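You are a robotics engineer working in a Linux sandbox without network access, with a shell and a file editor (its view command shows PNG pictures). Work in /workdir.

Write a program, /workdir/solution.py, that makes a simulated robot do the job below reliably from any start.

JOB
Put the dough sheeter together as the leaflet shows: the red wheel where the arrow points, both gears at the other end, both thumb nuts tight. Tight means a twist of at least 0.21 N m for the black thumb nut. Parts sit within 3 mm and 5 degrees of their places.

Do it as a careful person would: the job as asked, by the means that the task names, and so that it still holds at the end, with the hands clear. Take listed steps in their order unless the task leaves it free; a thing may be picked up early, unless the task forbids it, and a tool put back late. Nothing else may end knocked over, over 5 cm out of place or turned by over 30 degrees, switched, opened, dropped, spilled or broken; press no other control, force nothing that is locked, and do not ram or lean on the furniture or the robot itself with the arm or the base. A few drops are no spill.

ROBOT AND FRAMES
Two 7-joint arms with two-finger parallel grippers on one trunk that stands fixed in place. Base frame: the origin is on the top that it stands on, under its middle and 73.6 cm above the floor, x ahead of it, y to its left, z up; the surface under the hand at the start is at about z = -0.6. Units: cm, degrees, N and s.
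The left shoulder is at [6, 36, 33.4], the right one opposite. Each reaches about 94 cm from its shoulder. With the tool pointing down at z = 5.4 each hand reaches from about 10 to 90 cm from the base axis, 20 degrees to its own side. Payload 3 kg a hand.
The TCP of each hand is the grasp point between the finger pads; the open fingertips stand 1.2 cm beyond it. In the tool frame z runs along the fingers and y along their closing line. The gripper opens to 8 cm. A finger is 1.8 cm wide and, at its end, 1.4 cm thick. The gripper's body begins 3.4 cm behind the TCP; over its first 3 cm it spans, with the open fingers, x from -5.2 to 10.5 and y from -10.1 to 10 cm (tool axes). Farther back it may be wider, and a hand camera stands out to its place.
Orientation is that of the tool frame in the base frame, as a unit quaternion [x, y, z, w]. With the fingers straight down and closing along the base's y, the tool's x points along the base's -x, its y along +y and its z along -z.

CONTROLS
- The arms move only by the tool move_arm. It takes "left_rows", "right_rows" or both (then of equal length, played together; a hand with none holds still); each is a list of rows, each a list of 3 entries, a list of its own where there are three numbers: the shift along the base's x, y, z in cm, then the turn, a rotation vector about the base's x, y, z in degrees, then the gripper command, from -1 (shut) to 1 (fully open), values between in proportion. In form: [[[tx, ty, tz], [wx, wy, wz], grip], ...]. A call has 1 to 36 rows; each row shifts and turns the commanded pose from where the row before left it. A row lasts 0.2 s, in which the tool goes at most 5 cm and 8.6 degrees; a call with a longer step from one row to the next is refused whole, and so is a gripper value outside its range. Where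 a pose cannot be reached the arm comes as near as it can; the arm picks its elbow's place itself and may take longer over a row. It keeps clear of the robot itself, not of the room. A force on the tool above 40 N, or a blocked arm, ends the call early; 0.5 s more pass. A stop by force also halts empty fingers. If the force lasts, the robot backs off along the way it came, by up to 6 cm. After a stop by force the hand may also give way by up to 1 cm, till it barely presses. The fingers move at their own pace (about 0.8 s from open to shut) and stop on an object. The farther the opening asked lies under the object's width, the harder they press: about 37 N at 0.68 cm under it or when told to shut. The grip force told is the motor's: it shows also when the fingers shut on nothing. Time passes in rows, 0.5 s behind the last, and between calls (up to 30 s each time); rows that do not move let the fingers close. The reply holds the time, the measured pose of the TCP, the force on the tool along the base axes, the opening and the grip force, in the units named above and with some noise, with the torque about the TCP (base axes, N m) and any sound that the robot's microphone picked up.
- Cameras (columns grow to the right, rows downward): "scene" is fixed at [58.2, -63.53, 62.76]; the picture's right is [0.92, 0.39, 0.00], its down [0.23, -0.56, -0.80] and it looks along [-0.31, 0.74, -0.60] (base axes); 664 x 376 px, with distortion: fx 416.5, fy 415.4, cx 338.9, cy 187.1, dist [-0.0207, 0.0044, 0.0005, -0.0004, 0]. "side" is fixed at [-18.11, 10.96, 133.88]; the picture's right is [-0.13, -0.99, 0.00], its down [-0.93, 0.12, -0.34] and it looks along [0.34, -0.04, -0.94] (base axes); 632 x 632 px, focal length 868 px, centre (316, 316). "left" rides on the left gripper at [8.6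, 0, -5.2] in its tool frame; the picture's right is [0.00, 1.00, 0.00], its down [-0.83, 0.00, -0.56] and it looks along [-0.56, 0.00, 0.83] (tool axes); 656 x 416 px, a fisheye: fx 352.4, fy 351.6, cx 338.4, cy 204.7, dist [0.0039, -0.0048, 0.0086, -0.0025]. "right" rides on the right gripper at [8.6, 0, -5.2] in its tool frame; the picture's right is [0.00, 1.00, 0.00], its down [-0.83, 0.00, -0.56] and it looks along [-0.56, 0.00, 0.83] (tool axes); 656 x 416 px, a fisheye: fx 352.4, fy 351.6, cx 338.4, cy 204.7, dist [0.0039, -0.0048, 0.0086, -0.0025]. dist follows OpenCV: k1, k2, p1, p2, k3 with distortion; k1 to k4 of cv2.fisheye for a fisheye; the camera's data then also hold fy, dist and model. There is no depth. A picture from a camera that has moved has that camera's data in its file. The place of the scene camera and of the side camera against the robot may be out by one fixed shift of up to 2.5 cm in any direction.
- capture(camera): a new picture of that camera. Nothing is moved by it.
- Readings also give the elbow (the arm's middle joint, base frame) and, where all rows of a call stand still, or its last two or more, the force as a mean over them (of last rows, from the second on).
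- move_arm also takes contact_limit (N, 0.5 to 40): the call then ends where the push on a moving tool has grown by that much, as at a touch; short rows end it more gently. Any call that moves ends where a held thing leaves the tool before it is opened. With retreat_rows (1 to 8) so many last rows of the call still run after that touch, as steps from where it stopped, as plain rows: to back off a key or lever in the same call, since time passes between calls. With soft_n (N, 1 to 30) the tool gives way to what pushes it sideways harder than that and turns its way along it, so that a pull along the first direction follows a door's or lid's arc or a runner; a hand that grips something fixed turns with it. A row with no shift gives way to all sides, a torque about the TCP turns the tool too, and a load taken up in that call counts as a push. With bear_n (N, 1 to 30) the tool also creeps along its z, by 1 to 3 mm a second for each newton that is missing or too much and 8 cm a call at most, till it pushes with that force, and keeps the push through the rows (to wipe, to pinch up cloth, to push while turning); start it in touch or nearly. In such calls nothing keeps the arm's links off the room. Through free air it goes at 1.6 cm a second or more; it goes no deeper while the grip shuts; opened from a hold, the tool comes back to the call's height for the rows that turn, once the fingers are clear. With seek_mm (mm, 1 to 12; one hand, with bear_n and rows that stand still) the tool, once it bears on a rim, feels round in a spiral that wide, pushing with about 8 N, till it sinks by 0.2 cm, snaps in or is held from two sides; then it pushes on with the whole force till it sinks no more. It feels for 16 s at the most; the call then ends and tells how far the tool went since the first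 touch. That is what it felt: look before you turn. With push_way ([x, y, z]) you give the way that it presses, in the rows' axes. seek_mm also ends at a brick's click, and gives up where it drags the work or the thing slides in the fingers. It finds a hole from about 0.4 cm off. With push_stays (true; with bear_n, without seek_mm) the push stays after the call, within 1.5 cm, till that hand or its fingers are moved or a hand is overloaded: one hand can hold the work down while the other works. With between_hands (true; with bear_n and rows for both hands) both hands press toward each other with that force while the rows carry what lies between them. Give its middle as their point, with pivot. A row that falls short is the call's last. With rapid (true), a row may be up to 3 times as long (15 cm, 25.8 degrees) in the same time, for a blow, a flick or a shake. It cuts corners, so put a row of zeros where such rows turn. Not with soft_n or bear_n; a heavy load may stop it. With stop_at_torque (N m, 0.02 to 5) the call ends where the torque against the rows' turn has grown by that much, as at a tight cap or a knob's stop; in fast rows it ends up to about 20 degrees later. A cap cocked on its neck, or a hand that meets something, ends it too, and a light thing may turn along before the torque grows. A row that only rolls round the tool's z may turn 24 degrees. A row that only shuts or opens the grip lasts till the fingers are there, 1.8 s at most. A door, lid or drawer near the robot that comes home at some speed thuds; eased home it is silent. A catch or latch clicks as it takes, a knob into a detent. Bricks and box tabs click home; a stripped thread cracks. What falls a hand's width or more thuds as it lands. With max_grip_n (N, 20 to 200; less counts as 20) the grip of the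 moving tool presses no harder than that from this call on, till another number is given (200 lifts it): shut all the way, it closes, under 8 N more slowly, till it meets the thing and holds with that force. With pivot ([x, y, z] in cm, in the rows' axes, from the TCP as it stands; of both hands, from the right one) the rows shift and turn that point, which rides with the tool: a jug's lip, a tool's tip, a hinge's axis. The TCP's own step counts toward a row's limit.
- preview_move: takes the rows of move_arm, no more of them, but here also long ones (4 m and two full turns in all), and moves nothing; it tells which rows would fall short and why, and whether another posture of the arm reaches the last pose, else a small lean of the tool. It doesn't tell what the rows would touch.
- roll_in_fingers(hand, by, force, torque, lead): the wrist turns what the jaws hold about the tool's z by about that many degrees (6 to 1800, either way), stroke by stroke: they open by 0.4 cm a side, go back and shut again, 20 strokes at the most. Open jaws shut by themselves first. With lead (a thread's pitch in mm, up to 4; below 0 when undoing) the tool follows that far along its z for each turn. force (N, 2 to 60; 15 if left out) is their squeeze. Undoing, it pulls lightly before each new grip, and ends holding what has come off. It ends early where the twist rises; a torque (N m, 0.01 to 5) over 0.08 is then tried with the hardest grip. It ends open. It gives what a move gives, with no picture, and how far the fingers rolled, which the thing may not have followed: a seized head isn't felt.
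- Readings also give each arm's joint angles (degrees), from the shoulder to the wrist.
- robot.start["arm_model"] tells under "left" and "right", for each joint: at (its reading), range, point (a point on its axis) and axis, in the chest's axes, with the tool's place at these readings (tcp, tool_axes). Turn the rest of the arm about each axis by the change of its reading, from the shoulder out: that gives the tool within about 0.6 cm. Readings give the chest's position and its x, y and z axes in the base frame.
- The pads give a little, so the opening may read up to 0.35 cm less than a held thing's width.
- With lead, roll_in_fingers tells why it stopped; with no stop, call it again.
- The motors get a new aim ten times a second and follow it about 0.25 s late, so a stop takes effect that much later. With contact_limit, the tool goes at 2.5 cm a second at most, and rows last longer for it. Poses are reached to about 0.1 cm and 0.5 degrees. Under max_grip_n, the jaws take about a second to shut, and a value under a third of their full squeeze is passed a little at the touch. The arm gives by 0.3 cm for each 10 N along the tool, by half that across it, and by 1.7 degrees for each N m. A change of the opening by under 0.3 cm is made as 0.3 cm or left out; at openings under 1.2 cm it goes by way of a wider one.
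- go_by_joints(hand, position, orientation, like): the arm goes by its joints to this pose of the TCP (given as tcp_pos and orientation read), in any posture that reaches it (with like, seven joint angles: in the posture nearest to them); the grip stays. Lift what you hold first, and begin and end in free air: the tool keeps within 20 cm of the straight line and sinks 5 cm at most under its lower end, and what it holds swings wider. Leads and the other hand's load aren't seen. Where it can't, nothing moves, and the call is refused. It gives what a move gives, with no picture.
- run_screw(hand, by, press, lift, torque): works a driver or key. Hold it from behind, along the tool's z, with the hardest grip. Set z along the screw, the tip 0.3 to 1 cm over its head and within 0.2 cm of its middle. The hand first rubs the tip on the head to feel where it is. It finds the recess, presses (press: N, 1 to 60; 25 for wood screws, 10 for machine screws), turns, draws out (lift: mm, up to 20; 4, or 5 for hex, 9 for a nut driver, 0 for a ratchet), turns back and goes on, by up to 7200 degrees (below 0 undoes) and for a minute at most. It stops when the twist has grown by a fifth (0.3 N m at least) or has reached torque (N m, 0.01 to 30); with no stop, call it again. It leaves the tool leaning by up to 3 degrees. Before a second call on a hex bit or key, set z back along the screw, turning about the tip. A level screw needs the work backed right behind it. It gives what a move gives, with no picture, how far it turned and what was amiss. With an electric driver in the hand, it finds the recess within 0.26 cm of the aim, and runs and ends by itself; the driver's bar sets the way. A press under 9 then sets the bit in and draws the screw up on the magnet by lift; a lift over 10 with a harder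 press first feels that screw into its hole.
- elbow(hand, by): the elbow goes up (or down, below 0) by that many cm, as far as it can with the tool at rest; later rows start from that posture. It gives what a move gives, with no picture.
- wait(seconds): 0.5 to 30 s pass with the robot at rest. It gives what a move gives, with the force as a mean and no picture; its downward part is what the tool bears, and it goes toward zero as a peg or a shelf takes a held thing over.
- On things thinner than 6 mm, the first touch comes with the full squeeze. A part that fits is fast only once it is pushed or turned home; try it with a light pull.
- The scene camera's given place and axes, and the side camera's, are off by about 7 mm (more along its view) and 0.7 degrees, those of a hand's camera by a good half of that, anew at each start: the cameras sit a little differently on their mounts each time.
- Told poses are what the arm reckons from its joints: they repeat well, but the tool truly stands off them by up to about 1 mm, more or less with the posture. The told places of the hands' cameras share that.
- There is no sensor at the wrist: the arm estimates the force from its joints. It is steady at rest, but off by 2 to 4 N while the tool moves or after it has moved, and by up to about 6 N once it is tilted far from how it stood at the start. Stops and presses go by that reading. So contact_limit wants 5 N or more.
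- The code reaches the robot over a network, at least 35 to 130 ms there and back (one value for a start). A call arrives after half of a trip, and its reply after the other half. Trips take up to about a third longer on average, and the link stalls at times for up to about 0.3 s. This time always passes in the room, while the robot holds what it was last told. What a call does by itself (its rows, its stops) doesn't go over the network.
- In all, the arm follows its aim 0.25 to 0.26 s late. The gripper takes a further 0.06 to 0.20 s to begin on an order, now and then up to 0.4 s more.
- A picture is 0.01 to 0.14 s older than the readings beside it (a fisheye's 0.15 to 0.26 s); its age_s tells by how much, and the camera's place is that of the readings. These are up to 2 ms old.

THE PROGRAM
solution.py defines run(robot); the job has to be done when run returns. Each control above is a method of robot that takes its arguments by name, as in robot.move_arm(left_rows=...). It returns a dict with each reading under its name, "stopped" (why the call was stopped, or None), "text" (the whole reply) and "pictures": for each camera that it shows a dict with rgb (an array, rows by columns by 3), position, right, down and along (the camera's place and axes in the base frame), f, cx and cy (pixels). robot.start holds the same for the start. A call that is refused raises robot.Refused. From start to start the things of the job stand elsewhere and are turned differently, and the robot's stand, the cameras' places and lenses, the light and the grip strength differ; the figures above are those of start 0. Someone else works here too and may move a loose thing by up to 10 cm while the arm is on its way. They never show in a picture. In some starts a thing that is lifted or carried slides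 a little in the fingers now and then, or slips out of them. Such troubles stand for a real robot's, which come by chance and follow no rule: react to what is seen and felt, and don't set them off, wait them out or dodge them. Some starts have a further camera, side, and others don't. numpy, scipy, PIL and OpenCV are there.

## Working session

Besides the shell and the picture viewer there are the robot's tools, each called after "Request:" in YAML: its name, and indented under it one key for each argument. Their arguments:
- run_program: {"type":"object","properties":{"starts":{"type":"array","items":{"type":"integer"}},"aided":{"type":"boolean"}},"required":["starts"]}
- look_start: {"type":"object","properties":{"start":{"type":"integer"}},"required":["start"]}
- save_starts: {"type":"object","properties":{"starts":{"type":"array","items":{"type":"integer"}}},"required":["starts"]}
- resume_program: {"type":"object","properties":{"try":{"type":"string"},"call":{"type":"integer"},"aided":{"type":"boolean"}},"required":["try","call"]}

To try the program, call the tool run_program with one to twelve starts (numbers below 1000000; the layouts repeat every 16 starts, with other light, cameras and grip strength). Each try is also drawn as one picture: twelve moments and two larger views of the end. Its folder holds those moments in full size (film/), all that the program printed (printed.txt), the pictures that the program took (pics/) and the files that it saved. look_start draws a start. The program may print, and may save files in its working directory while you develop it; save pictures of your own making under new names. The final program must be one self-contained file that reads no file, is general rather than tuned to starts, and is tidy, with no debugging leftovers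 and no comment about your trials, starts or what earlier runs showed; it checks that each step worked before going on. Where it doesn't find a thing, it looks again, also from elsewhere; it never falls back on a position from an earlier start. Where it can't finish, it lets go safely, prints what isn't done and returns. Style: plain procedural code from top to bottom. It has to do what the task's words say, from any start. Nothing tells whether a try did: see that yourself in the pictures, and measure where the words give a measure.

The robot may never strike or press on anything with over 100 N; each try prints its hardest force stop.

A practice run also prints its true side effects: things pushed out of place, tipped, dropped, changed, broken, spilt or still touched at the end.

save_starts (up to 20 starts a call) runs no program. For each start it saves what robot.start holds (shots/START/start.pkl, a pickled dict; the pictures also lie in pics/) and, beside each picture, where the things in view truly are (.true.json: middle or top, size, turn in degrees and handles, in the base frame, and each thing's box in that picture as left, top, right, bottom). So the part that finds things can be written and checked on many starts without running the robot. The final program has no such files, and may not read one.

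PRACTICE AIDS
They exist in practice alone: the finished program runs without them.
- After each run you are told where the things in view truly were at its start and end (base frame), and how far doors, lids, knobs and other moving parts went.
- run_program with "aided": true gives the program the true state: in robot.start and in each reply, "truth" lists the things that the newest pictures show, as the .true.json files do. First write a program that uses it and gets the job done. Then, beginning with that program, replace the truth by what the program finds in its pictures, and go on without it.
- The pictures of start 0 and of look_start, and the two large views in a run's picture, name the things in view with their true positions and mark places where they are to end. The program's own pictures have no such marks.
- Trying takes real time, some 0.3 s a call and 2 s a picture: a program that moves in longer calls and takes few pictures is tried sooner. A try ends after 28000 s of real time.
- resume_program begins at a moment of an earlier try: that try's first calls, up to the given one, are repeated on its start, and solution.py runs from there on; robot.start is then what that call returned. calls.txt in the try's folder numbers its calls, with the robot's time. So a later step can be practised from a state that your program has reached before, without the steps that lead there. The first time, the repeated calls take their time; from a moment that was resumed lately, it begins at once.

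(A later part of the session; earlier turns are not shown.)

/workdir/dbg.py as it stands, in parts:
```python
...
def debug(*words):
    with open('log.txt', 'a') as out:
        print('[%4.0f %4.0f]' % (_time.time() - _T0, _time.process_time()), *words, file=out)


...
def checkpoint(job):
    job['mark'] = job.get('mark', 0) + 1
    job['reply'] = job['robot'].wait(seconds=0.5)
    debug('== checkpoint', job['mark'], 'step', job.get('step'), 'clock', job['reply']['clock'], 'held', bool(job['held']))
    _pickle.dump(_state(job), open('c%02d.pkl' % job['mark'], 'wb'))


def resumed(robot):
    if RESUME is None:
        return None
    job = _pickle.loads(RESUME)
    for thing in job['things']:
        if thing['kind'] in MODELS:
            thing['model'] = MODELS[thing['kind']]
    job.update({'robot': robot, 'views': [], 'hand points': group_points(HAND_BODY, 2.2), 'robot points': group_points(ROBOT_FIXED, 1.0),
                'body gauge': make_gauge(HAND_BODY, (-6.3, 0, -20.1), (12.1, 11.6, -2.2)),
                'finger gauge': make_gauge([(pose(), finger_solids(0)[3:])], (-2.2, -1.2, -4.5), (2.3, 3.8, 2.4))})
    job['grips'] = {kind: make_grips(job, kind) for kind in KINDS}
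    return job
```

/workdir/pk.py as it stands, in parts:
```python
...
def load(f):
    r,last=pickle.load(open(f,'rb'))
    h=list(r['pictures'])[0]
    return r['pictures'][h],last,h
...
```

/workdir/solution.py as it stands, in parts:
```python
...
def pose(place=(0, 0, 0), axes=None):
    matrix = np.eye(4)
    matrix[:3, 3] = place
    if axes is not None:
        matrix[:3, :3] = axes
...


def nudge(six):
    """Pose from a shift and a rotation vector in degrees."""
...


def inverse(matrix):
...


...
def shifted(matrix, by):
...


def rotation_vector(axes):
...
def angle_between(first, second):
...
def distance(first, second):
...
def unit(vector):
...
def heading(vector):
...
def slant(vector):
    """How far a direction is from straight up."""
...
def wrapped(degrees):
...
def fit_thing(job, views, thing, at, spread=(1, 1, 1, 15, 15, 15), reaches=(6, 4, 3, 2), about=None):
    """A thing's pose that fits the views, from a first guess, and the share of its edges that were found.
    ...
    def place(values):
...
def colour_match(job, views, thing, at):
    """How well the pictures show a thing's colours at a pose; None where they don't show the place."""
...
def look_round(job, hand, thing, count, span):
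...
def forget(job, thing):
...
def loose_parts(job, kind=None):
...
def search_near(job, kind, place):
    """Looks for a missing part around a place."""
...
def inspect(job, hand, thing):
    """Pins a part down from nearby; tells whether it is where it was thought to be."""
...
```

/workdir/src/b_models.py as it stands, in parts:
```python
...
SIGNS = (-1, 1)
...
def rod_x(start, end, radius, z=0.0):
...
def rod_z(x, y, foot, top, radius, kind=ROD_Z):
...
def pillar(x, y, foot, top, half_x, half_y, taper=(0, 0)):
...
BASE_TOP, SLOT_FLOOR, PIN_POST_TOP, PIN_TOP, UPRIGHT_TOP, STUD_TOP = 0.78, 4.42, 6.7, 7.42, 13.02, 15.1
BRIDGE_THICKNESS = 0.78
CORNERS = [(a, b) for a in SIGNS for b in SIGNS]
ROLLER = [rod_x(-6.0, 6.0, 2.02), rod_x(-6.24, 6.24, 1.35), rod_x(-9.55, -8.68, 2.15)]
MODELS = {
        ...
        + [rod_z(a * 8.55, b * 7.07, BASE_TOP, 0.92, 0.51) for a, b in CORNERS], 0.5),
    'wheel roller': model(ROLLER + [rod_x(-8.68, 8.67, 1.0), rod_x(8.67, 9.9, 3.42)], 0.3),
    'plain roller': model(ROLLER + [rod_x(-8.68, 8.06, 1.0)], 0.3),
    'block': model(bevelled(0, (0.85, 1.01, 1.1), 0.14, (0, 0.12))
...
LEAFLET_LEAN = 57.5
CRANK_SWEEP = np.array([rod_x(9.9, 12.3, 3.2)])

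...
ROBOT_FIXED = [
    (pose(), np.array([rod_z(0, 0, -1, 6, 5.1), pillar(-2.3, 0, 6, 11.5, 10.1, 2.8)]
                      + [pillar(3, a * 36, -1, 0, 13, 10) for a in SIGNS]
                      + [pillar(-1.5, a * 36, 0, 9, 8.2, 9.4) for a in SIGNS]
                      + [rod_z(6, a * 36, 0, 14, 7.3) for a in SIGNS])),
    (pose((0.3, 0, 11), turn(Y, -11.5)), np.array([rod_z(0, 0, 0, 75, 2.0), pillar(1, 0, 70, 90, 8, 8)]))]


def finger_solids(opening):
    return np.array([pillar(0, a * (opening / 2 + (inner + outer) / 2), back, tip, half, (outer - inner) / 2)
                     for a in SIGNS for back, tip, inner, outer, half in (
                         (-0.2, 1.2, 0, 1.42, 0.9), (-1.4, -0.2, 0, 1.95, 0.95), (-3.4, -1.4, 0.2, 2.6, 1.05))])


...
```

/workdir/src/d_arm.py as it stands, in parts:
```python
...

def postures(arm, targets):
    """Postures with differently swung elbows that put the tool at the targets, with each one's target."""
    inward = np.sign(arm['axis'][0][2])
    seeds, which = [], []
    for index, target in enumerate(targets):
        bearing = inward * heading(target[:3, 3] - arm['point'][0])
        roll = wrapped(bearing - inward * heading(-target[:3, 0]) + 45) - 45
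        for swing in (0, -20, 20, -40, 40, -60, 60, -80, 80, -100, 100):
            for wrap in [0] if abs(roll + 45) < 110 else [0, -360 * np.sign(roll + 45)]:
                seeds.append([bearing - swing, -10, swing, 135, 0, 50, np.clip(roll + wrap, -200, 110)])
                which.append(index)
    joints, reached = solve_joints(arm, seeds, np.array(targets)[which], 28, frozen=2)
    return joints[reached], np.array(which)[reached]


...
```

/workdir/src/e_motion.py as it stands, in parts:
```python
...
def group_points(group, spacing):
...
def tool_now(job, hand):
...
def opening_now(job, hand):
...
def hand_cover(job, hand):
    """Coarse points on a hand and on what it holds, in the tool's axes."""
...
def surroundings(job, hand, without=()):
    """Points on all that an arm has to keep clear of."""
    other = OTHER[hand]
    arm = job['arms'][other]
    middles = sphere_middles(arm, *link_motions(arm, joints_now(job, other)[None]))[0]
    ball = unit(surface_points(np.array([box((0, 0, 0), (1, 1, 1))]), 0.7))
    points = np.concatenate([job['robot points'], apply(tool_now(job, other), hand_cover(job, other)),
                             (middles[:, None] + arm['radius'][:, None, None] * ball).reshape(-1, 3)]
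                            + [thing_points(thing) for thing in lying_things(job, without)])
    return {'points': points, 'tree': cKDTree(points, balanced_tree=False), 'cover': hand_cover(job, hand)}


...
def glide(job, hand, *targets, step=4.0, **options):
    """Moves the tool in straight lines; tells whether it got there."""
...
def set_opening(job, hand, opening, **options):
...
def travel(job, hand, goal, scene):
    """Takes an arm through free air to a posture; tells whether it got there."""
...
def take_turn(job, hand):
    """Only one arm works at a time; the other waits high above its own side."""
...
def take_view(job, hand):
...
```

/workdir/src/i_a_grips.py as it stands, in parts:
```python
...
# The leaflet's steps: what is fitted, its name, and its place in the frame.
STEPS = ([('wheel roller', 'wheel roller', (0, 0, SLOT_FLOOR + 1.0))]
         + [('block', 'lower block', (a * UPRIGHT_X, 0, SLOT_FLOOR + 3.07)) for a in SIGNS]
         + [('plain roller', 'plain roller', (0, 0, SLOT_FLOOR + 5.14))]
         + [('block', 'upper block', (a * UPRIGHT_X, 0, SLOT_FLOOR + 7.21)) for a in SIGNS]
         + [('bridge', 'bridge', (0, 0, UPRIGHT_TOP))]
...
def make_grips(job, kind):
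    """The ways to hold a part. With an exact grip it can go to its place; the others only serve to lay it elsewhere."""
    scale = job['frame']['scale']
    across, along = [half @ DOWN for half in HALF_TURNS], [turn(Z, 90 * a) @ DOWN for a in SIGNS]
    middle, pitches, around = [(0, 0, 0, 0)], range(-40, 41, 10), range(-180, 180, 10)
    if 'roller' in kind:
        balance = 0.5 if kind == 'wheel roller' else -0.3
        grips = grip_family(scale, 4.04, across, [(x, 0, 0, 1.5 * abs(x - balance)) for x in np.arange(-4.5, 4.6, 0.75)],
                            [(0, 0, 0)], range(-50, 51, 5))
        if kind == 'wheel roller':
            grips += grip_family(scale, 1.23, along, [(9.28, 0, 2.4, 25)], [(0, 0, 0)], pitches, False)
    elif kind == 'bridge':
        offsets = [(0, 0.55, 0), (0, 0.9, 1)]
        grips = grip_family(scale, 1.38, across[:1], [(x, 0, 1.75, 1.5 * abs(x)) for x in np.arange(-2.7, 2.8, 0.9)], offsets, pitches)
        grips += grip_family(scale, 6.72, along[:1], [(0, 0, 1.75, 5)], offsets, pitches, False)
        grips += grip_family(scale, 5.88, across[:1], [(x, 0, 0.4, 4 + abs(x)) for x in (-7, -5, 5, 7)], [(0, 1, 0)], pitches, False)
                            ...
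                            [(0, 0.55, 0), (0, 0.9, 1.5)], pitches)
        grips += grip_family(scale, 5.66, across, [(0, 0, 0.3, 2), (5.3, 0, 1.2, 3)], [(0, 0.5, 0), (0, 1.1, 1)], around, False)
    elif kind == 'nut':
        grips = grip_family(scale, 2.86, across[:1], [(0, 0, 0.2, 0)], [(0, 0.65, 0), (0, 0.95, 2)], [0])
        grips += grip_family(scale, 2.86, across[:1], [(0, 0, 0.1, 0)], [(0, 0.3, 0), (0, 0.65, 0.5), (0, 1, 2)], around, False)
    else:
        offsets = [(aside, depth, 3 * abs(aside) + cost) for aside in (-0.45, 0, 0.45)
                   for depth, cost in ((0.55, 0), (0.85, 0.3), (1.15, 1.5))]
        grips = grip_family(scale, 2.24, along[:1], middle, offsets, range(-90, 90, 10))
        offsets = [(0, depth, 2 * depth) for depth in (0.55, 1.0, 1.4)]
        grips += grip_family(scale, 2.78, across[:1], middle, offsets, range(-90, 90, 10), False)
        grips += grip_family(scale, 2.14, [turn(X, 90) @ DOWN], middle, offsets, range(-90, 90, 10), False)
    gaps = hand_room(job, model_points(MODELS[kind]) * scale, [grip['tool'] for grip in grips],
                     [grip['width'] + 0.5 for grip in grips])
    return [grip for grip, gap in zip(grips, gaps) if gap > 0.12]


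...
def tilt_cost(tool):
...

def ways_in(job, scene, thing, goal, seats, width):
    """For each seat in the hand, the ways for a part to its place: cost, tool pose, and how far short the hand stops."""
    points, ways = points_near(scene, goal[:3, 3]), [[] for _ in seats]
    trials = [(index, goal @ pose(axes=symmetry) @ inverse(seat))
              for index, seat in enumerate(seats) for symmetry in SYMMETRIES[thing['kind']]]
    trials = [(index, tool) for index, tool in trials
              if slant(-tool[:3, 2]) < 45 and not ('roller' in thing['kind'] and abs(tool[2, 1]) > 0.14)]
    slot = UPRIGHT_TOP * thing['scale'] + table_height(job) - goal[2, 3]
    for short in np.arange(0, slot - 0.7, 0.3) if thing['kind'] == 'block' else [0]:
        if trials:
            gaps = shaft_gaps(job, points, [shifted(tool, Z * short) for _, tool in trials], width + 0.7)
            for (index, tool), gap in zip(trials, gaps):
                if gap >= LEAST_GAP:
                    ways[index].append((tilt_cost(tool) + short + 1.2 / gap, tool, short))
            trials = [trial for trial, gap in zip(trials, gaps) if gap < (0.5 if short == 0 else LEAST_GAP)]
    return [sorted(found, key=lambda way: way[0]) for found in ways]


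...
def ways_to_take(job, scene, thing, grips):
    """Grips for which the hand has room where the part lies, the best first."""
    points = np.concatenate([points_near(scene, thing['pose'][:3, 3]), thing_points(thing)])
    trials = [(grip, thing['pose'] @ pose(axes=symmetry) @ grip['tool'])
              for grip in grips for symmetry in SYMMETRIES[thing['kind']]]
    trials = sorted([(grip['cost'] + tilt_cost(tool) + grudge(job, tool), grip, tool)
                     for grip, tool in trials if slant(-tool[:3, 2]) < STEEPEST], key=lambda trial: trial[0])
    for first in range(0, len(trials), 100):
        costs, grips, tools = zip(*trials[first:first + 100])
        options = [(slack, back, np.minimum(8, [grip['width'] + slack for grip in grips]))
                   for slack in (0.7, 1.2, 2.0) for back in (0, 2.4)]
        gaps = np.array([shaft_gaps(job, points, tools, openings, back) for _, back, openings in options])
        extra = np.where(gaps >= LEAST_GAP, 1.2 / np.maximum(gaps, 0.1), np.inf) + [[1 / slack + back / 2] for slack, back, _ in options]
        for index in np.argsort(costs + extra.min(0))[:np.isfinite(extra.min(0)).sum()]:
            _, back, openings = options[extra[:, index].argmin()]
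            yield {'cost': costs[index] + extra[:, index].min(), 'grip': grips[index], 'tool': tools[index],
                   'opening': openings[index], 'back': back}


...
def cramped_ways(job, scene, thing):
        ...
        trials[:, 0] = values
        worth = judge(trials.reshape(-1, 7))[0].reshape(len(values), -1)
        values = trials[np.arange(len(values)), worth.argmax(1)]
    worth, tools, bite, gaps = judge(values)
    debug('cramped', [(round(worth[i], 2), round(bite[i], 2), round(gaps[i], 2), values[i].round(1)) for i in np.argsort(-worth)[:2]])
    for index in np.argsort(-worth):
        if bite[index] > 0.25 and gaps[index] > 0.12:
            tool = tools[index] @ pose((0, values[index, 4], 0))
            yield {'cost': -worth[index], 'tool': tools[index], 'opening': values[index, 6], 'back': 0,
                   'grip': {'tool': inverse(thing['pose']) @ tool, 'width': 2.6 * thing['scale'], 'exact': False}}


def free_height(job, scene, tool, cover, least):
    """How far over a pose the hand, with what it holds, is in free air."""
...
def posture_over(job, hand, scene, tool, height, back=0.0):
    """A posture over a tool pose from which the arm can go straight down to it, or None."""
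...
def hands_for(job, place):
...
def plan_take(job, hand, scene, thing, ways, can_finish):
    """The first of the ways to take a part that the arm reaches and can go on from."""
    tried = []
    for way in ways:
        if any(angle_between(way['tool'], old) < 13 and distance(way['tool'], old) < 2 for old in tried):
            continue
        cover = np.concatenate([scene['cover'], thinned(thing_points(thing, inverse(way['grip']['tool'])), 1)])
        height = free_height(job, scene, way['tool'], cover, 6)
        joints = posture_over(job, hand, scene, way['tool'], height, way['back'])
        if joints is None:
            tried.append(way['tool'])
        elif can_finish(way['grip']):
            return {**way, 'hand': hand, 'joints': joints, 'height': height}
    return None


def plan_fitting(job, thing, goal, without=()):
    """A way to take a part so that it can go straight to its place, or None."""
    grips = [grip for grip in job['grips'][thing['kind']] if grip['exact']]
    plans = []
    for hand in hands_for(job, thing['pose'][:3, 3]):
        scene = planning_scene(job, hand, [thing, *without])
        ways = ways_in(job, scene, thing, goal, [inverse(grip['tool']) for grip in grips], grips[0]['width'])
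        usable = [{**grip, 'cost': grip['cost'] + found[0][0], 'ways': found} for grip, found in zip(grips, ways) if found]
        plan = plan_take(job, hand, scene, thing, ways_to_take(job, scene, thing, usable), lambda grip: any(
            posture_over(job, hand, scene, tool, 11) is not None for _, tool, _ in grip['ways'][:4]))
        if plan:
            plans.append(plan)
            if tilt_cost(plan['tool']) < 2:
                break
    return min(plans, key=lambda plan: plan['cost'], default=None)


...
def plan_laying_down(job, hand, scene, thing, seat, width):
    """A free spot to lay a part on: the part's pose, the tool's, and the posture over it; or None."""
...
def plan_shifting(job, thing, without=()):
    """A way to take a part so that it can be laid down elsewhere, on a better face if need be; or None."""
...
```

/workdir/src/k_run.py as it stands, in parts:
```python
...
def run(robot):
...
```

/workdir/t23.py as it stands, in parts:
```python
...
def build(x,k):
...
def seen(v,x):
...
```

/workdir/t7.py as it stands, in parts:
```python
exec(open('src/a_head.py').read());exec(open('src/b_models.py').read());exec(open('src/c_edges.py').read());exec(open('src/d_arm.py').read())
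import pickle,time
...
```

View /workdir/v/a.png

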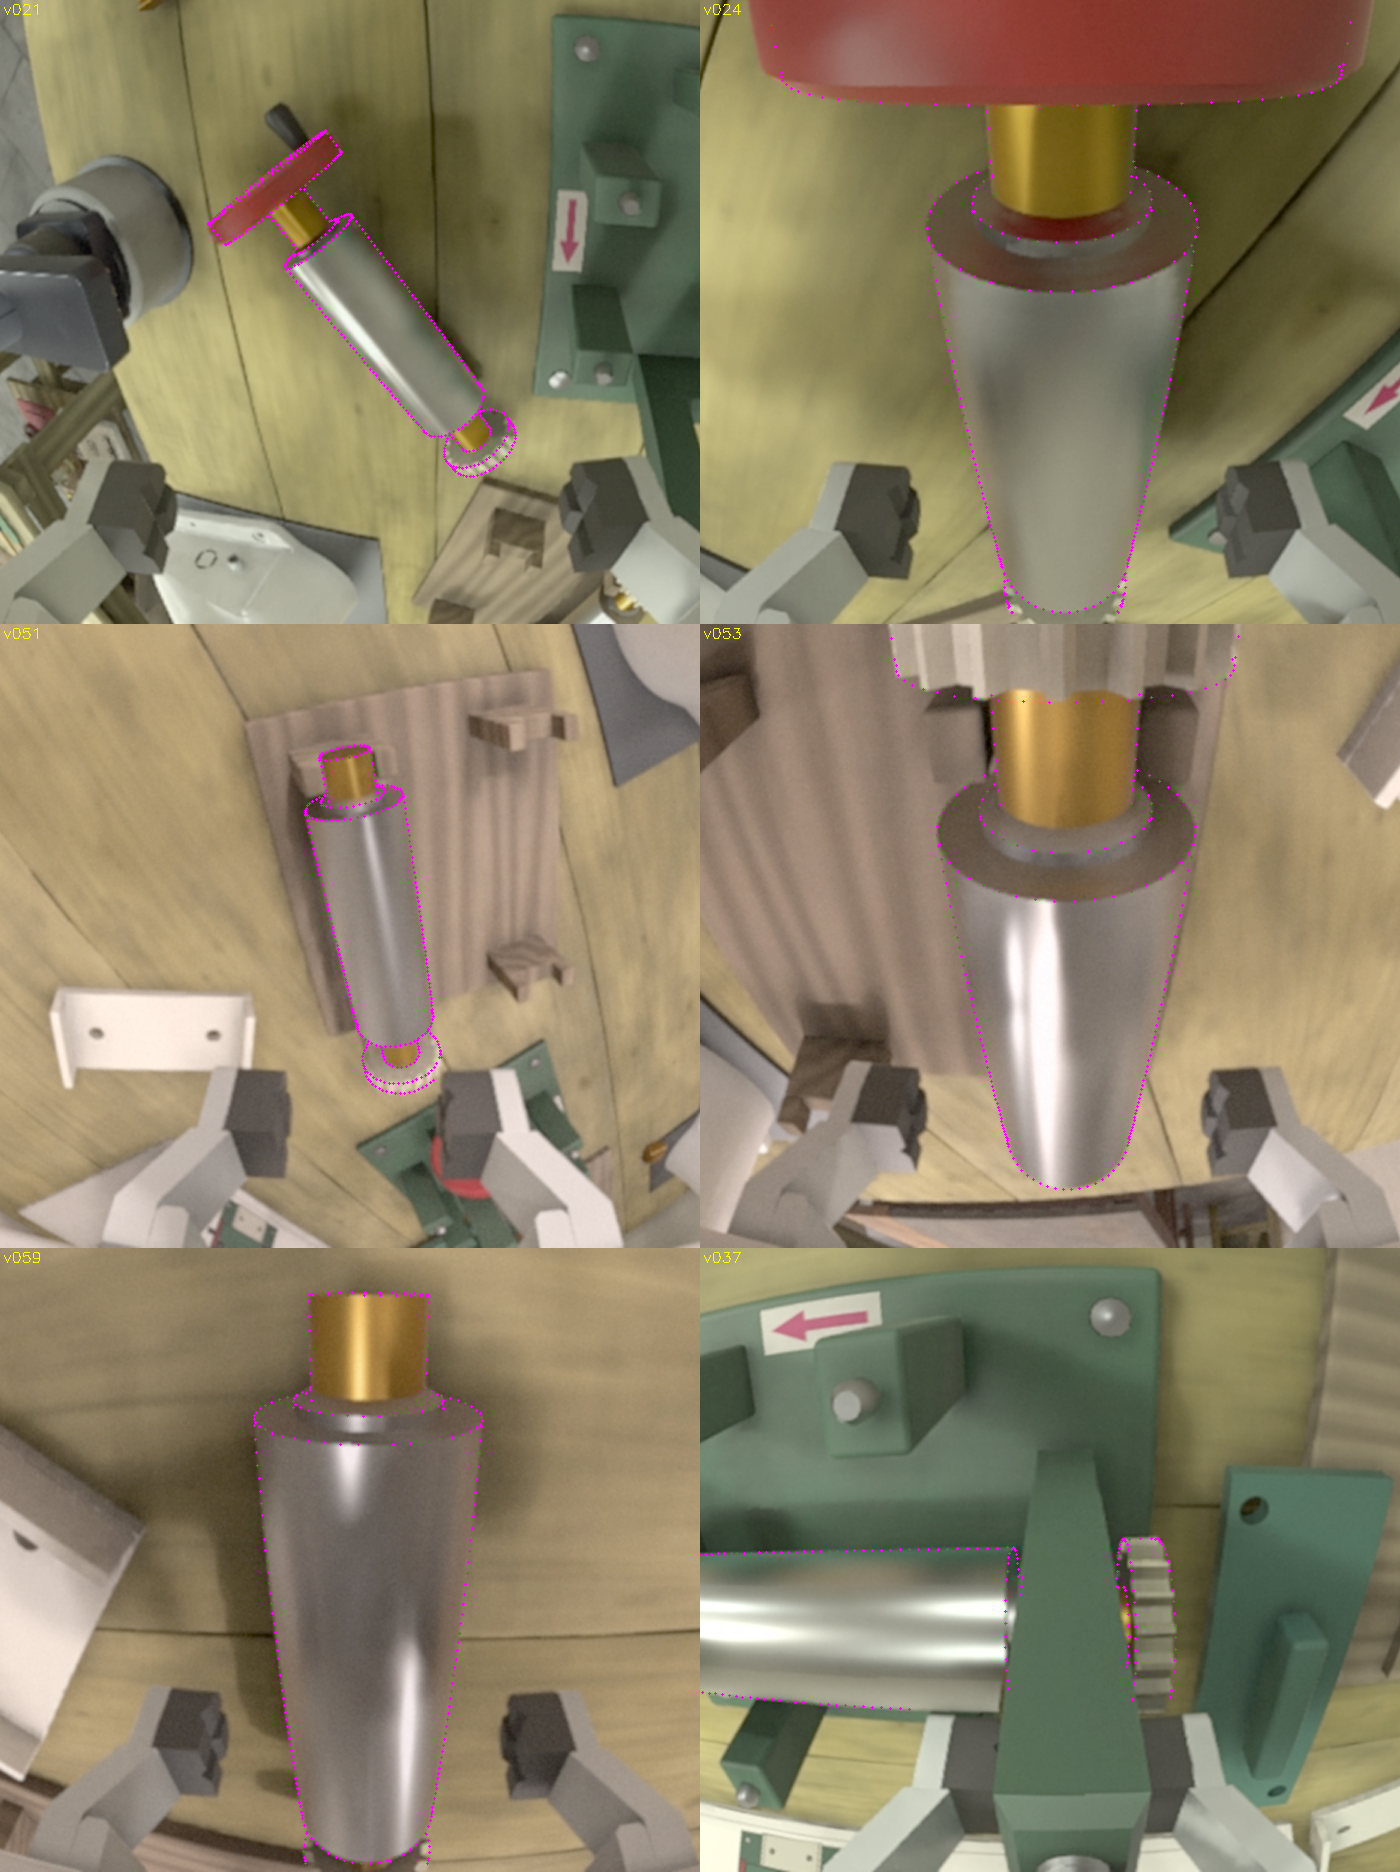

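```bash
cd /workdir && python3 - <<'EOF'
s=open('src/b_models.py').read()
s=s.replace("ROLLER = [rod_x(-6.0, 6.0, 2.02), rod_x(-6.24, 6.24, 1.35), rod_x(-9.55, -8.68, 2.15)]","ROLLER = [rod_x(-5.98, 5.98, 2.01), rod_x(-6.22, 6.22, 1.31), rod_x(-9.48, -8.64, 2.18)]")
s=s.replace("[rod_x(-8.68, 8.67, 1.0), rod_x(8.67, 9.9, 3.42)]","[rod_x(-8.64, 8.68, 1.0), rod_x(8.68, 9.88, 3.43)]").replace("[rod_x(-8.68, 8.06, 1.0)]","[rod_x(-8.64, 8.06, 1.0)]")
s=s.replace("CRANK_SWEEP = np.array([rod_x(9.9, 12.3, 3.2)])","WHEEL_SWEEP = np.array([rod_x(8.85, 9.7, 3.58), rod_x(9.9, 12.3, 3.2)])")
s=s.replace('''

def finger_solids''','''
# The robot keeps its hands this far from the arms' feet.
KEEP_CLEAR = [(pose(), np.array([rod_z(7.1, a * 35, 0, 18, 9.1) for a in SIGNS]))]


def finger_solids''',1).replace("pillar(1, 0, 70, 90, 8, 8)]))]\n\n# The robot keeps","pillar(1, 0, 70, 90, 8, 8)]))]\n# The robot keeps")
open('src/b_models.py','w').write(s)
s=open('src/e_motion.py').read()
s=s.replace("CRANK_SWEEP","WHEEL_SWEEP")
open('src/e_motion.py','w').write(s)
for f in ('src/k_run.py','dbg.py'):
    s=open(f).read().replace("group_points(ROBOT_FIXED, 1.0)","group_points(ROBOT_FIXED + KEEP_CLEAR, 1.0)"); open(f,'w').write(s)

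s=open('src/d_arm.py').read()
s=s.replace('''def postures(arm, targets):
    """Postures with differently swung elbows that put the tool at the targets, with each one's target."""
    inward = np.sign(arm['axis'][0][2])
    seeds, which = [], []
    for index, target in enumerate(targets):
        bearing = inward * heading(target[:3, 3] - arm['point'][0])
        roll = wrapped(bearing - inward * heading(-target[:3, 0]) + 45) - 45
''','''def bearing_and_roll(arm, tool):
    """The first and last joint's angles for a tool pose, roughly, with the elbow straight up."""
    inward = np.sign(arm['axis'][0][2])
    bearing = inward * heading(tool[:3, 3] - arm['point'][0])
    return bearing, wrapped(bearing - inward * heading(-tool[:3, 0]) + 45) - 45


def postures(arm, targets):
    """Postures with differently swung elbows that put the tool at the targets, with each one's target."""
    seeds, which = [], []
    for index, target in enumerate(targets):
        bearing, roll = bearing_and_roll(arm, target)
''')
open('src/d_arm.py','w').write(s)

s=open('src/i_a_grips.py').read()
s=s.replace("SLOT_FLOOR + 1.0))]","SLOT_FLOOR + 1.02))]").replace("SLOT_FLOOR + 3.07","SLOT_FLOOR + 3.16").replace("SLOT_FLOOR + 5.14","SLOT_FLOOR + 5.3").replace("SLOT_FLOOR + 7.21","SLOT_FLOOR + 7.44")
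s=s.replace("scale, 4.04,","scale, 4.0,").replace("scale, 2.24,","scale, 2.26,").replace("scale, 2.78,","scale, 2.8,").replace("scale, 2.14,","scale, 2.2,")
s=s.replace('''def ways_in(job, scene,''','''def strain(scene, tool):
    """What a leaning tool and a wrist near its end cost."""
    return tilt_cost(tool) + 0.4 * max(0, abs(bearing_and_roll(scene['arm'], tool)[1] + 45) - 140)


def ways_in(job, scene,''')
s=s.replace("ways[index].append((tilt_cost(tool) + short","ways[index].append((strain(scene, tool) + short")
s=s.replace("trials = sorted([(grip['cost'] + tilt_cost(tool) + grudge","trials = sorted([(grip['cost'] + strain(scene, tool) + grudge")
s=s.replace("            if tilt_cost(plan['tool']) < 2:\n","            if plan['cost'] < 11:\n")
s=s.replace("height = free_height(job, scene, way['tool'], cover, 6)","height = free_height(job, scene, way['tool'], cover, 7.5)")
open('src/i_a_grips.py','w').write(s)
s=open('src/e_motion.py').read()
s=s.replace("'cover': hand_cover(job, hand)}","'cover': hand_cover(job, hand),\n            'arm': job['arms'][hand]}")
open('src/e_motion.py','w').write(s)
EOF
cat > src/j_work.py <<'EOF'


# ---------------------------------------------------------------- taking and laying down

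TOUCH = 7


def goal_of(job, place):
    return job['frame']['pose'] @ pose(np.multiply(place, job['frame']['scale']))


def creep(job, hand, target, limit=TOUCH):
    """Goes to a pose, the last of the way slowly, and stops at a touch; tells whether it got there."""
    way = target[:3, 3] - job['aim'][hand][:3, 3]
    if np.linalg.norm(way) > 3.5 and not glide(job, hand, shifted(target, -2 * unit(way)), step=0.5, contact_limit=limit):
        return False
    return glide(job, hand, target, step=0.2, contact_limit=limit)


def rise(job, hand, height):
    return glide(job, hand, shifted(job['aim'][hand], Z * height), step=1.0)


def still_there(job, hand, thing):
    """Corrects a part's pose by a picture from where the hand is; tells whether the part shows there."""
    view = take_view(job, hand)
    at, share = fit_thing(job, [view], thing, thing['pose'], (0.3, 0.3, 0.01, 0.1, 0.1, 2), (9, 6, 4, 2))
    match = colour_match(job, [view], thing, at)
    debug('still there', view['name'], round(share, 2), match and round(match, 2), at[:3, 3] - thing['pose'][:3, 3], round(angle_between(at, thing['pose']), 1))
    if match is None:
        return True
    if share < 0.25 or match < 0.25 or distance(at, thing['pose']) > 0.7:
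        return False
    thing['pose'] = at
    return True


def find_seat(job, view, spread):
    """Corrects how the held part sits in the hand, and searches wider if it has slid; tells whether it was seen."""
    held = job['held']
    thing, pads = held['thing'], view['tool'] @ pose((0, 0, 0.4))
    start = view['tool'] @ held['seat']
    at, share = fit_thing(job, [view], thing, start, spread, (10, 6, 4, 3, 2), pads)
    if share < 0.8 * held['share']:
        debug('seat doubtful', round(share, 2))
        for pitch in (0, -4, 4, -9, 9, -16, 16, -25, 25):
            for slide in ((0, 0), (0, 0.4), (0.4, 0), (-0.4, 0), (0, 0.9)):
                guess = pads @ nudge(np.array([slide[0], 0, slide[1], 0, pitch, 0.0])) @ inverse(pads) @ start
                trial = fit_thing(job, [view], thing, guess, (0.3, 0.1, 0.3, 1, 5, 1), (16, 10, 6, 4, 3, 2), pads)
                at, share = max((at, share), (trial[0], trial[1] - 0.04), key=lambda fit: fit[1])
            if share > 0.85 * held['share']:
                break
    change = inverse(pads) @ at @ inverse(start) @ pads
    debug('seat', view['name'], round(share, 2), change[:3, 3], rotation_vector(change[:3, :3]))
    if share > 0.25:
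        held['seat'], held['share'], thing['pose'] = inverse(view['tool']) @ at, share, at
    return share > 0.25


def holding(job):
    held = job['held']
    return abs(opening_now(job, held['hand']) - held['opening']) < 0.4


def take(job, thing, plan):
    """Picks a part up; tells whether the hand now holds it in free air."""
    hand, grip = plan['hand'], inverse(thing['pose']) @ plan['tool']
    take_turn(job, hand)
    job['busy'], back = hand, pose((0, 0, -plan['back']))
    if not travel(job, hand, plan['joints'], surroundings(job, hand)):
        job['failed'].append(plan['tool'])
        return False
    set_opening(job, hand, plan['opening'])
    if not still_there(job, hand, thing):
        return False
    there = creep(job, hand, shifted(thing['pose'] @ grip @ back, 3 * Z)) and still_there(job, hand, thing)
    for station in [shifted(thing['pose'] @ grip @ back, 3 * Z), thing['pose'] @ grip @ back] + [thing['pose'] @ grip] * (plan['back'] > 0):
        there = there and creep(job, hand, station)
    off = inverse(tool_now(job, hand)) @ thing['pose'] @ grip
    debug('take', hand, there, job['reply']['stopped'], off[:3, 3])
    if there:
        set_opening(job, hand, 0)
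        debug('closed', opening_now(job, hand), round(plan['grip']['width'], 2), job['reply'][hand + '_wrist_force'])
        if abs(opening_now(job, hand) - plan['grip']['width']) < (0.3 if plan['grip']['exact'] else 0.9):
            seat = nudge(np.r_[off[:3, 3] * (1, 0, 1) - Y * plan.get('aside', 0), rotation_vector(off[:3, :3]) * Y]) @ inverse(grip)
            job['held'] = {'hand': hand, 'thing': thing, 'seat': seat, 'opening': opening_now(job, hand), 'share': 0.45}
            if creep(job, hand, shifted(job['aim'][hand], Z), 30) and rise(job, hand, plan['height'] - 1) and holding(job):
                debug('lifted', opening_now(job, hand), job['reply'][hand + '_wrist_force'], job['reply'][hand + '_moment'])
                find_seat(job, take_view(job, hand), (0.05, 0.1, 0.05, 0.5, 1, 0.5) if plan['grip']['exact'] else (0.3, 0.3, 0.3, 8, 8, 8))
                return True
            job['held'] = None
        set_opening(job, hand, plan['opening'])
    job['failed'].append(plan['tool'])
    glide(job, hand, job['aim'][hand] @ back)
    rise(job, hand, max(1, plan['tool'][2, 3] + plan['height'] - job['aim'][hand][2, 3]))
    return False


def let_go(job, height):
    hand = job['held']['hand']
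    width, job['held'] = job['held']['opening'], None
    set_opening(job, hand, width + 0.7)
    rise(job, hand, height)


def lay_down(job):
    """Lays the held part on a free spot of the table."""
    held = job['held']
    hand, thing = held['hand'], held['thing']
    scene = surroundings(job, hand)
    plan = plan_laying_down(job, hand, scene, thing, held['seat'], held['opening'])
    if plan is None or not travel(job, hand, plan['joints'], scene):
        raise RuntimeError('there is no place to lay the ' + thing['kind'] + ' down')
    creep(job, hand, shifted(plan['tool'], -0.3 * Z))
    debug('laid', plan['at'][:3, 3], tool_now(job, hand)[:3, 3] - plan['tool'][:3, 3], job['reply']['stopped'])
    let_go(job, plan['height'])
    thing['pose'] = plan['at']


# ---------------------------------------------------------------- fitting

# How far over its place a part first meets the frame; rollers and blocks meet the top of the slots.
ENTRIES = {'bridge': STUD_TOP - UPRIGHT_TOP, 'nut': STUD_TOP - UPRIGHT_TOP - BRIDGE_THICKNESS, 'plate': PIN_TOP - PIN_POST_TOP}


def sight_in(job, local):
    """From a picture of the held part over the frame, the tool's pose that puts the part at a pose in the frame."""
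    view, frame = take_view(job, job['held']['hand']), job['frame']
    find_seat(job, view, (0.03, 0.05, 0.03, 0.3, 0.5, 0.3))
    about = frame['pose'] @ pose(local[:3, 3])
    at, share = fit_thing(job, [view], frame, frame['pose'], (0.2, 0.2, 0.03, 0.05, 0.05, 0.5), (6, 4, 3, 2), about)
    change = inverse(about) @ at @ pose(local[:3, 3])
    debug('frame', view['name'], round(share, 2), change[:3, 3], rotation_vector(change[:3, :3]))
    return (at if share > 0.25 else frame['pose']) @ local @ inverse(job['held']['seat'])


def steady(job, hand, target):
    """Brings the tool to a pose, making up for the sag of the arm and the stick of its joints."""
    creep(job, hand, target, 10)
    for _ in range(3):
        now = tool_now(job, hand)
        off = np.r_[target[:3, 3] - now[:3, 3], rotation_vector(target[:3, :3] @ now[:3, :3].T)]
        debug('steady', off)
        if job['reply']['stopped'] or np.linalg.norm(off * (1, 1, 0.3, 0.05, 0.05, 0.15)) < 0.045:
            break
        aim = job['aim'][hand]
        glide(job, hand, pose(aim[:3, 3] + 0.6 * off[:3], nudge(0.6 * off)[:3, :3] @ aim[:3, :3]))


def put_in(job, place):
    """Takes the held part to its place; tells whether it went in."""
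    held, goal = job['held'], goal_of(job, place)
    hand, thing = held['hand'], held['thing']
    scene = surroundings(job, hand)
    for _, tool, short in ways_in(job, scene, thing, goal, [held['seat']], held['opening'])[0][:6]:
        height = free_height(job, scene, tool, scene['cover'], 3)
        joints = posture_over(job, hand, scene, tool, height)
        if joints is not None and travel(job, hand, joints, scene):
            break
    else:
        return False
    local = inverse(job['frame']['pose']) @ tool @ held['seat']
    entry = ENTRIES.get(thing['kind'], UPRIGHT_TOP + 1.1 - place[2]) * thing['scale']
    debug('put in', thing['kind'], 'height', height, 'entry', round(entry, 2), 'short', short, 'tilt', round(slant(-tool[:3, 2])), joints)
    creep(job, hand, shifted(sight_in(job, local), Z * (entry + 0.5)), 10)
    tool = sight_in(job, local)
    steady(job, hand, shifted(tool, Z * (entry + 0.5)))
    checkpoint(job)
    if thing['kind'] == 'nut':
        return screw_on(job, tool, entry)
    start = job['aim'][hand]
    for aside in [(0, 0), (0, 0.12), (0, -0.12), (0.12, 0), (-0.12, 0)]:
        over = shifted(start, job['frame']['pose'][:3, :2] @ aside)
        glide(job, hand, over, step=0.5)
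        glide(job, hand, shifted(over, -Z * (entry + 0.5 - short + 0.2 * (short == 0))), step=0.2, contact_limit=12)
        left = tool_now(job, hand)[2, 3] - tool[2, 3]
        debug('push', aside, round(left, 2), bool(job['reply']['stopped']), job['reply'][hand + '_wrist_force'], job['reply'][hand + '_moment'], tool_now(job, hand)[:2, 3] - tool[:2, 3])
        take_view(job, hand)
        if left < short + 0.25:
            let_go(job, height - short)
            thing['pose'], thing['placed'] = job['frame']['pose'] @ local, True
            views = look_round(job, hand, thing, 2, 20)
            at, share = fit_thing(job, views, thing, thing['pose'], (0.1, 0.1, 0.5, 1, 1, 1))
            debug('placed', [view['name'] for view in views], round(share, 2), at[:3, 3] - thing['pose'][:3, 3])
            return True
        glide(job, hand, over, step=0.5)
    raise RuntimeError('not in')


def screw_on(job, tool, entry):
    raise RuntimeError('nut')


def fit_part(job, kind, name, place):
    """One step of the leaflet."""
    for _ in range(6):
        checkpoint(job)
        if not job['held']:
            parts = loose_parts(job, kind)
            thing = min(parts, key=lambda part: distance(part['pose'], goal_of(job, place)))
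            if not inspect(job, hands_for(job, thing['pose'][:3, 3])[0], thing):
                forget(job, thing)
                search_near(job, kind, thing['pose'][:3, 3])
                continue
            plan = plan_fitting(job, thing, goal_of(job, place)) or plan_shifting(job, thing)
            if plan is None:
                break
            debug('plan', name, plan['hand'], 'exact' if 'ways' in plan['grip'] else 'shift', round(plan['cost'], 1), 'tilt', round(slant(-plan['tool'][:3, 2])), plan['grip']['tool'][:3, 3], round(plan['opening'], 1), plan['height'], plan['back'])
            if not take(job, thing, plan):
                continue
            job['held']['exact'] = 'ways' in plan['grip']
            checkpoint(job)
        if job['held']['exact'] and put_in(job, place):
            return
        lay_down(job)
    raise RuntimeError('the ' + name + ' could not be fitted')
EOF
python3 - <<'EOF'
s=open('/workdir/src/i_a_grips.py').read()
s=s.replace("'opening': values[index, 6], 'back': 0,","'opening': values[index, 6], 'back': 0, 'aside': values[index, 4],")
open('/workdir/src/i_a_grips.py','w').write(s)
EOF
cat > rs.py <<'EOF'
"""rs.py run mark [extra.py]: builds solution.py to resume at a checkpoint; prints the call number."""
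import sys,pickle,glob,base64,zlib,subprocess,re
r=sys.argv[1]; d=glob.glob('/workdir/runs/%s*'%r)[0]
j=pickle.load(open('%s/c%02d.pkl'%(d,int(sys.argv[2])),'rb'))
for t in j['things']: t['model']={k:v for k,v in t['model'].items() if k in('solids','spacing')}
for t in j['things']:
    import numpy as np
    if t['model']['solids'].shape[1]==8: t['model']['solids']=np.c_[t['model']['solids'],np.zeros(len(t['model']['solids']))]
clock=j['reply']['clock']
calls=[l.split() for l in open(d+'/calls.txt') if re.match(r'\d+ [\d.]+ s wait',l)]
c=min(calls,key=lambda c:abs(float(c[1])-clock))
open('/workdir/v/resume.py','w').write('\n\nimport base64 as _b, zlib as _z\nRESUME = _z.decompress(_b.b64decode(%r))\n'%base64.b64encode(zlib.compress(pickle.dumps(j))))
subprocess.run(['/workdir/build.sh','v/resume.py']+sys.argv[3:])
print('try',d.split('/')[-1],'call',c[0],'clock',clock,c[1])
EOF
python3 rs.py 009 12
```

```text
built 2052
try 009_start3 call 242 clock 407.0 407.0
```

Request:
resume_program:
  try: "009_start3"
  call: 242

```text
start 3: the program crashed; ended at 411 s after 1 calls; force stops 0; side effects: none; picture: runs/012_start3/film.png
truly, at the start (base frame, cm): wheel roller middle [17.8, -2.8, 2.7], turned 122.0 degrees; plain roller middle [33.5, -28.6, 4.6], turned -106.0 degrees; brass block middle [16.0, 26.2, 0.8], turned -115.0 degrees; brass block middle [6.8, 15.2, 0.8], turned 108.0 degrees; brass block middle [39.9, 28.2, 1.7], turned 139.0 degrees; brass block middle [28.8, 48.0, 0.8], turned 49.0 degrees; green bridge middle [40.6, 16.5, 2.0], turned -180.0 degrees; white feed plate middle [54.1, 29.1, 0.9], turned 108.0 degrees; white feed plate middle [47.8, -27.5, 0.9], turned -37.0 degrees; black thumb nut middle [35.9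, 38.2, 1.4], turned 156.0 degrees; black thumb nut middle [29.9, 30.4, 1.4], turned -41.0 degrees; leaflet middle [62.6, 1.2, 12.4], turned -90.0 degrees; sheeter parts board middle [32.3, 27.9, 0.5], turned -92.0 degrees
truly, at the end (base frame, cm): wheel roller middle [34.8, -0.2, 5.2], turned -90.0 degrees; plain roller middle [34.7, 1.9, 9.5], turned -90.0 degrees; brass block middle [16.0, 26.2, 0.8], turned -115.0 degrees; brass block middle [34.7, -6.1, 7.4], turned -90.0 degrees; brass block middle [34.8, 8.5, 7.4], turned -90.0 degrees; brass block middle [28.8, 48.0, 0.8], turned 49.0 degrees; green bridge middle [40.6, 16.5, 2.0], turned -180.0 degrees; white feed plate middle [54.1, 29.1, 0.9], turned 108.0 degrees; white feed plate middle [47.8, -27.5, 0.9], turned -37.0 degrees; black thumb nut middle [35.9, 38.2, 1.4], turned 156.0 degrees; black thumb nut middle [29.9, 30.4, 1.4], turned -41.0 degrees; leaflet middle [62.6, 1.2, 12.4], turned -90.0 degrees; sheeter parts board middle [32.3, 27.9, 0.5], turned -92.0 degrees; roller rest middle [28.9, -28.1, 2.2], turned -106.0 degrees
Traceback (most recent call last):
  File "solution.py", line 1998, in run
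    fit_part(job, *STEPS[job['step']])
    ~~~~~~~~^^^^^^^^^^^^^^^^^^^^^^^^^^
  File "solution.py", line 1920, in fit_part
    if not inspect(job, hands_for(job, thing['pose'][:3, 3])[0], thing):
           ~~~~~~~^^^^^^^^^^^^^^^^^^^^^^^^^^^^^^^^^^^^^^^^^^^^^^^^^^^^^
  File "solution.py", line 1687, in inspect
    views = look_round(job, hand, thing, 2, 21 + size_of(thing) / 2)
  File "solution.py", line 1638, in look_round
    views += filter(None, [look_at(job, hand, thing, views, span)])
                           ~~~~~~~^^^^^^^^^^^^^^^^^^^^^^^^^^^^^^^
  File "solution.py", line 1614, in look_at
    scene, points = surroundings(job, hand), thinned(thing_points(thing), size_of(thing) / 2)
                    ~~~~~~~~~~~~^^^^^^^^^^^
  File "solution.py", line 582, in surroundings
    ball = unit(surface_points(np.array([box((0, 0, 0), (1, 1, 1))]), 0.7))
                ~~~~~~~~~~~~~~^^^^^^^^^^^^^^^^^^^^^^^^^^^^^^^^^^^^^^^^^^^^
  File "solution.py", line 189, in surface_points
    found.append(solid_points(solid[None], np.zeros(len(spots), int), spots))
                 ~~~~~~~~~~~~^^^^^^^^^^^^^^^^^^^^^^^^^^^^^^^^^^^^^^^^^^^^^^^
  File "solution.py", line 258, in solid_points
    half[:, :2] -= solids[owner, 7:9] * (spots[:, 2:3] + 1) / 2
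numpy._core._exceptions._UFuncOutputCastingError: Cannot cast ufunc 'subtract' output from dtype('float64') to dtype('int64') with casting rule 'same_kind'
```

```bash
cd /workdir && sed -i 's/np.array(\[box((0, 0, 0), (1, 1, 1))\]), 0.7)/np.array([box((0, 0, 0), (1, 1, 1))], float), 0.7)/' src/e_motion.py && export OMP_NUM_THREADS=1 && python3 t17.py 3 | cut -c1-170 && python3 rs.py 009 12
```

```text
== 3 3.5 
wheel rol [18. -4.] l c10.0 tilt 18/5 tcp [-0.8  0.   0. ] op+2.0 h 7.5 short 0.0 0.3s
lower blo [29. 48.] l c18.2 tilt 30/30 tcp [ 0.  -0.6  1. ] op+2.0 h 7.5 short 2.4 2.7s
lower blo [16. 26.] r c10.2 tilt 10/10 tcp [-0.   0.6  0.8] op+2.0 h 7.5 short 2.4 1.0s
upper blo [40. 28.] l c9.5 tilt 0/0 tcp [0.  0.  1.2] op+2.0 h 7.5 short 0.3 0.4s
built 2052
try 009_start3 call 242 clock 407.0 407.0
```

Request:
resume_program:
  try: "009_start3"
  call: 242

```text
start 3: the program ran to its end; ended at 752 s after 204 calls; force stops 0; side effects: sh nut1 is still touched; picture: runs/013_start3/film.png
truly, at the start (base frame, cm): wheel roller middle [17.8, -2.8, 2.7], turned 122.0 degrees; plain roller middle [33.5, -28.6, 4.6], turned -106.0 degrees; brass block middle [16.0, 26.2, 0.8], turned -115.0 degrees; brass block middle [6.8, 15.2, 0.8], turned 108.0 degrees; brass block middle [39.9, 28.2, 1.7], turned 139.0 degrees; brass block middle [28.8, 48.0, 0.8], turned 49.0 degrees; green bridge middle [40.6, 16.5, 2.0], turned -180.0 degrees; white feed plate middle [54.1, 29.1, 0.9], turned 108.0 degrees; white feed plate middle [47.8, -27.5, 0.9], turned -37.0 degrees; black thumb nut middle [35.9, 38.2, 1.4], turned 156.0 degrees; black thumb nut middle [29.9, 30.4, 1.4], turned -41.0 degrees; leaflet middle [62.6, 1.2, 12.4],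 turned -90.0 degrees; sheeter parts board middle [32.3, 27.9, 0.5], turned -92.0 degrees
truly, at the end (base frame, cm): wheel roller middle [34.8, -0.2, 5.2], turned -90.0 degrees; plain roller middle [34.7, 1.9, 9.5], turned -90.0 degrees; brass block middle [34.7, 8.6, 11.6], turned -90.0 degrees; brass block middle [34.8, 8.5, 7.4], turned -90.0 degrees; brass block middle [34.7, -6.2, 11.6], turned 90.0 degrees; green bridge middle [34.8, 1.2, 14.3], turned -90.0 degrees; white feed plate middle [54.1, 29.1, 0.9], turned 108.0 degrees; white feed plate middle [47.8, -27.5, 0.9], turned -37.0 degrees; black thumb nut middle [35.9, 38.2, 1.4], turned 156.0 degrees; black thumb nut middle [32.6, 8.6, 16.2], turned 179.0 degrees; sheeter parts board middle [32.3, 27.9, 0.5], turned -92.0 degrees; leaflet middle [62.6, 1.2, 12.4], turned -90.0 degrees; roller rest middle [28.9, -28.1, 2.2], turned -106.0 degrees
Not done: nut
```

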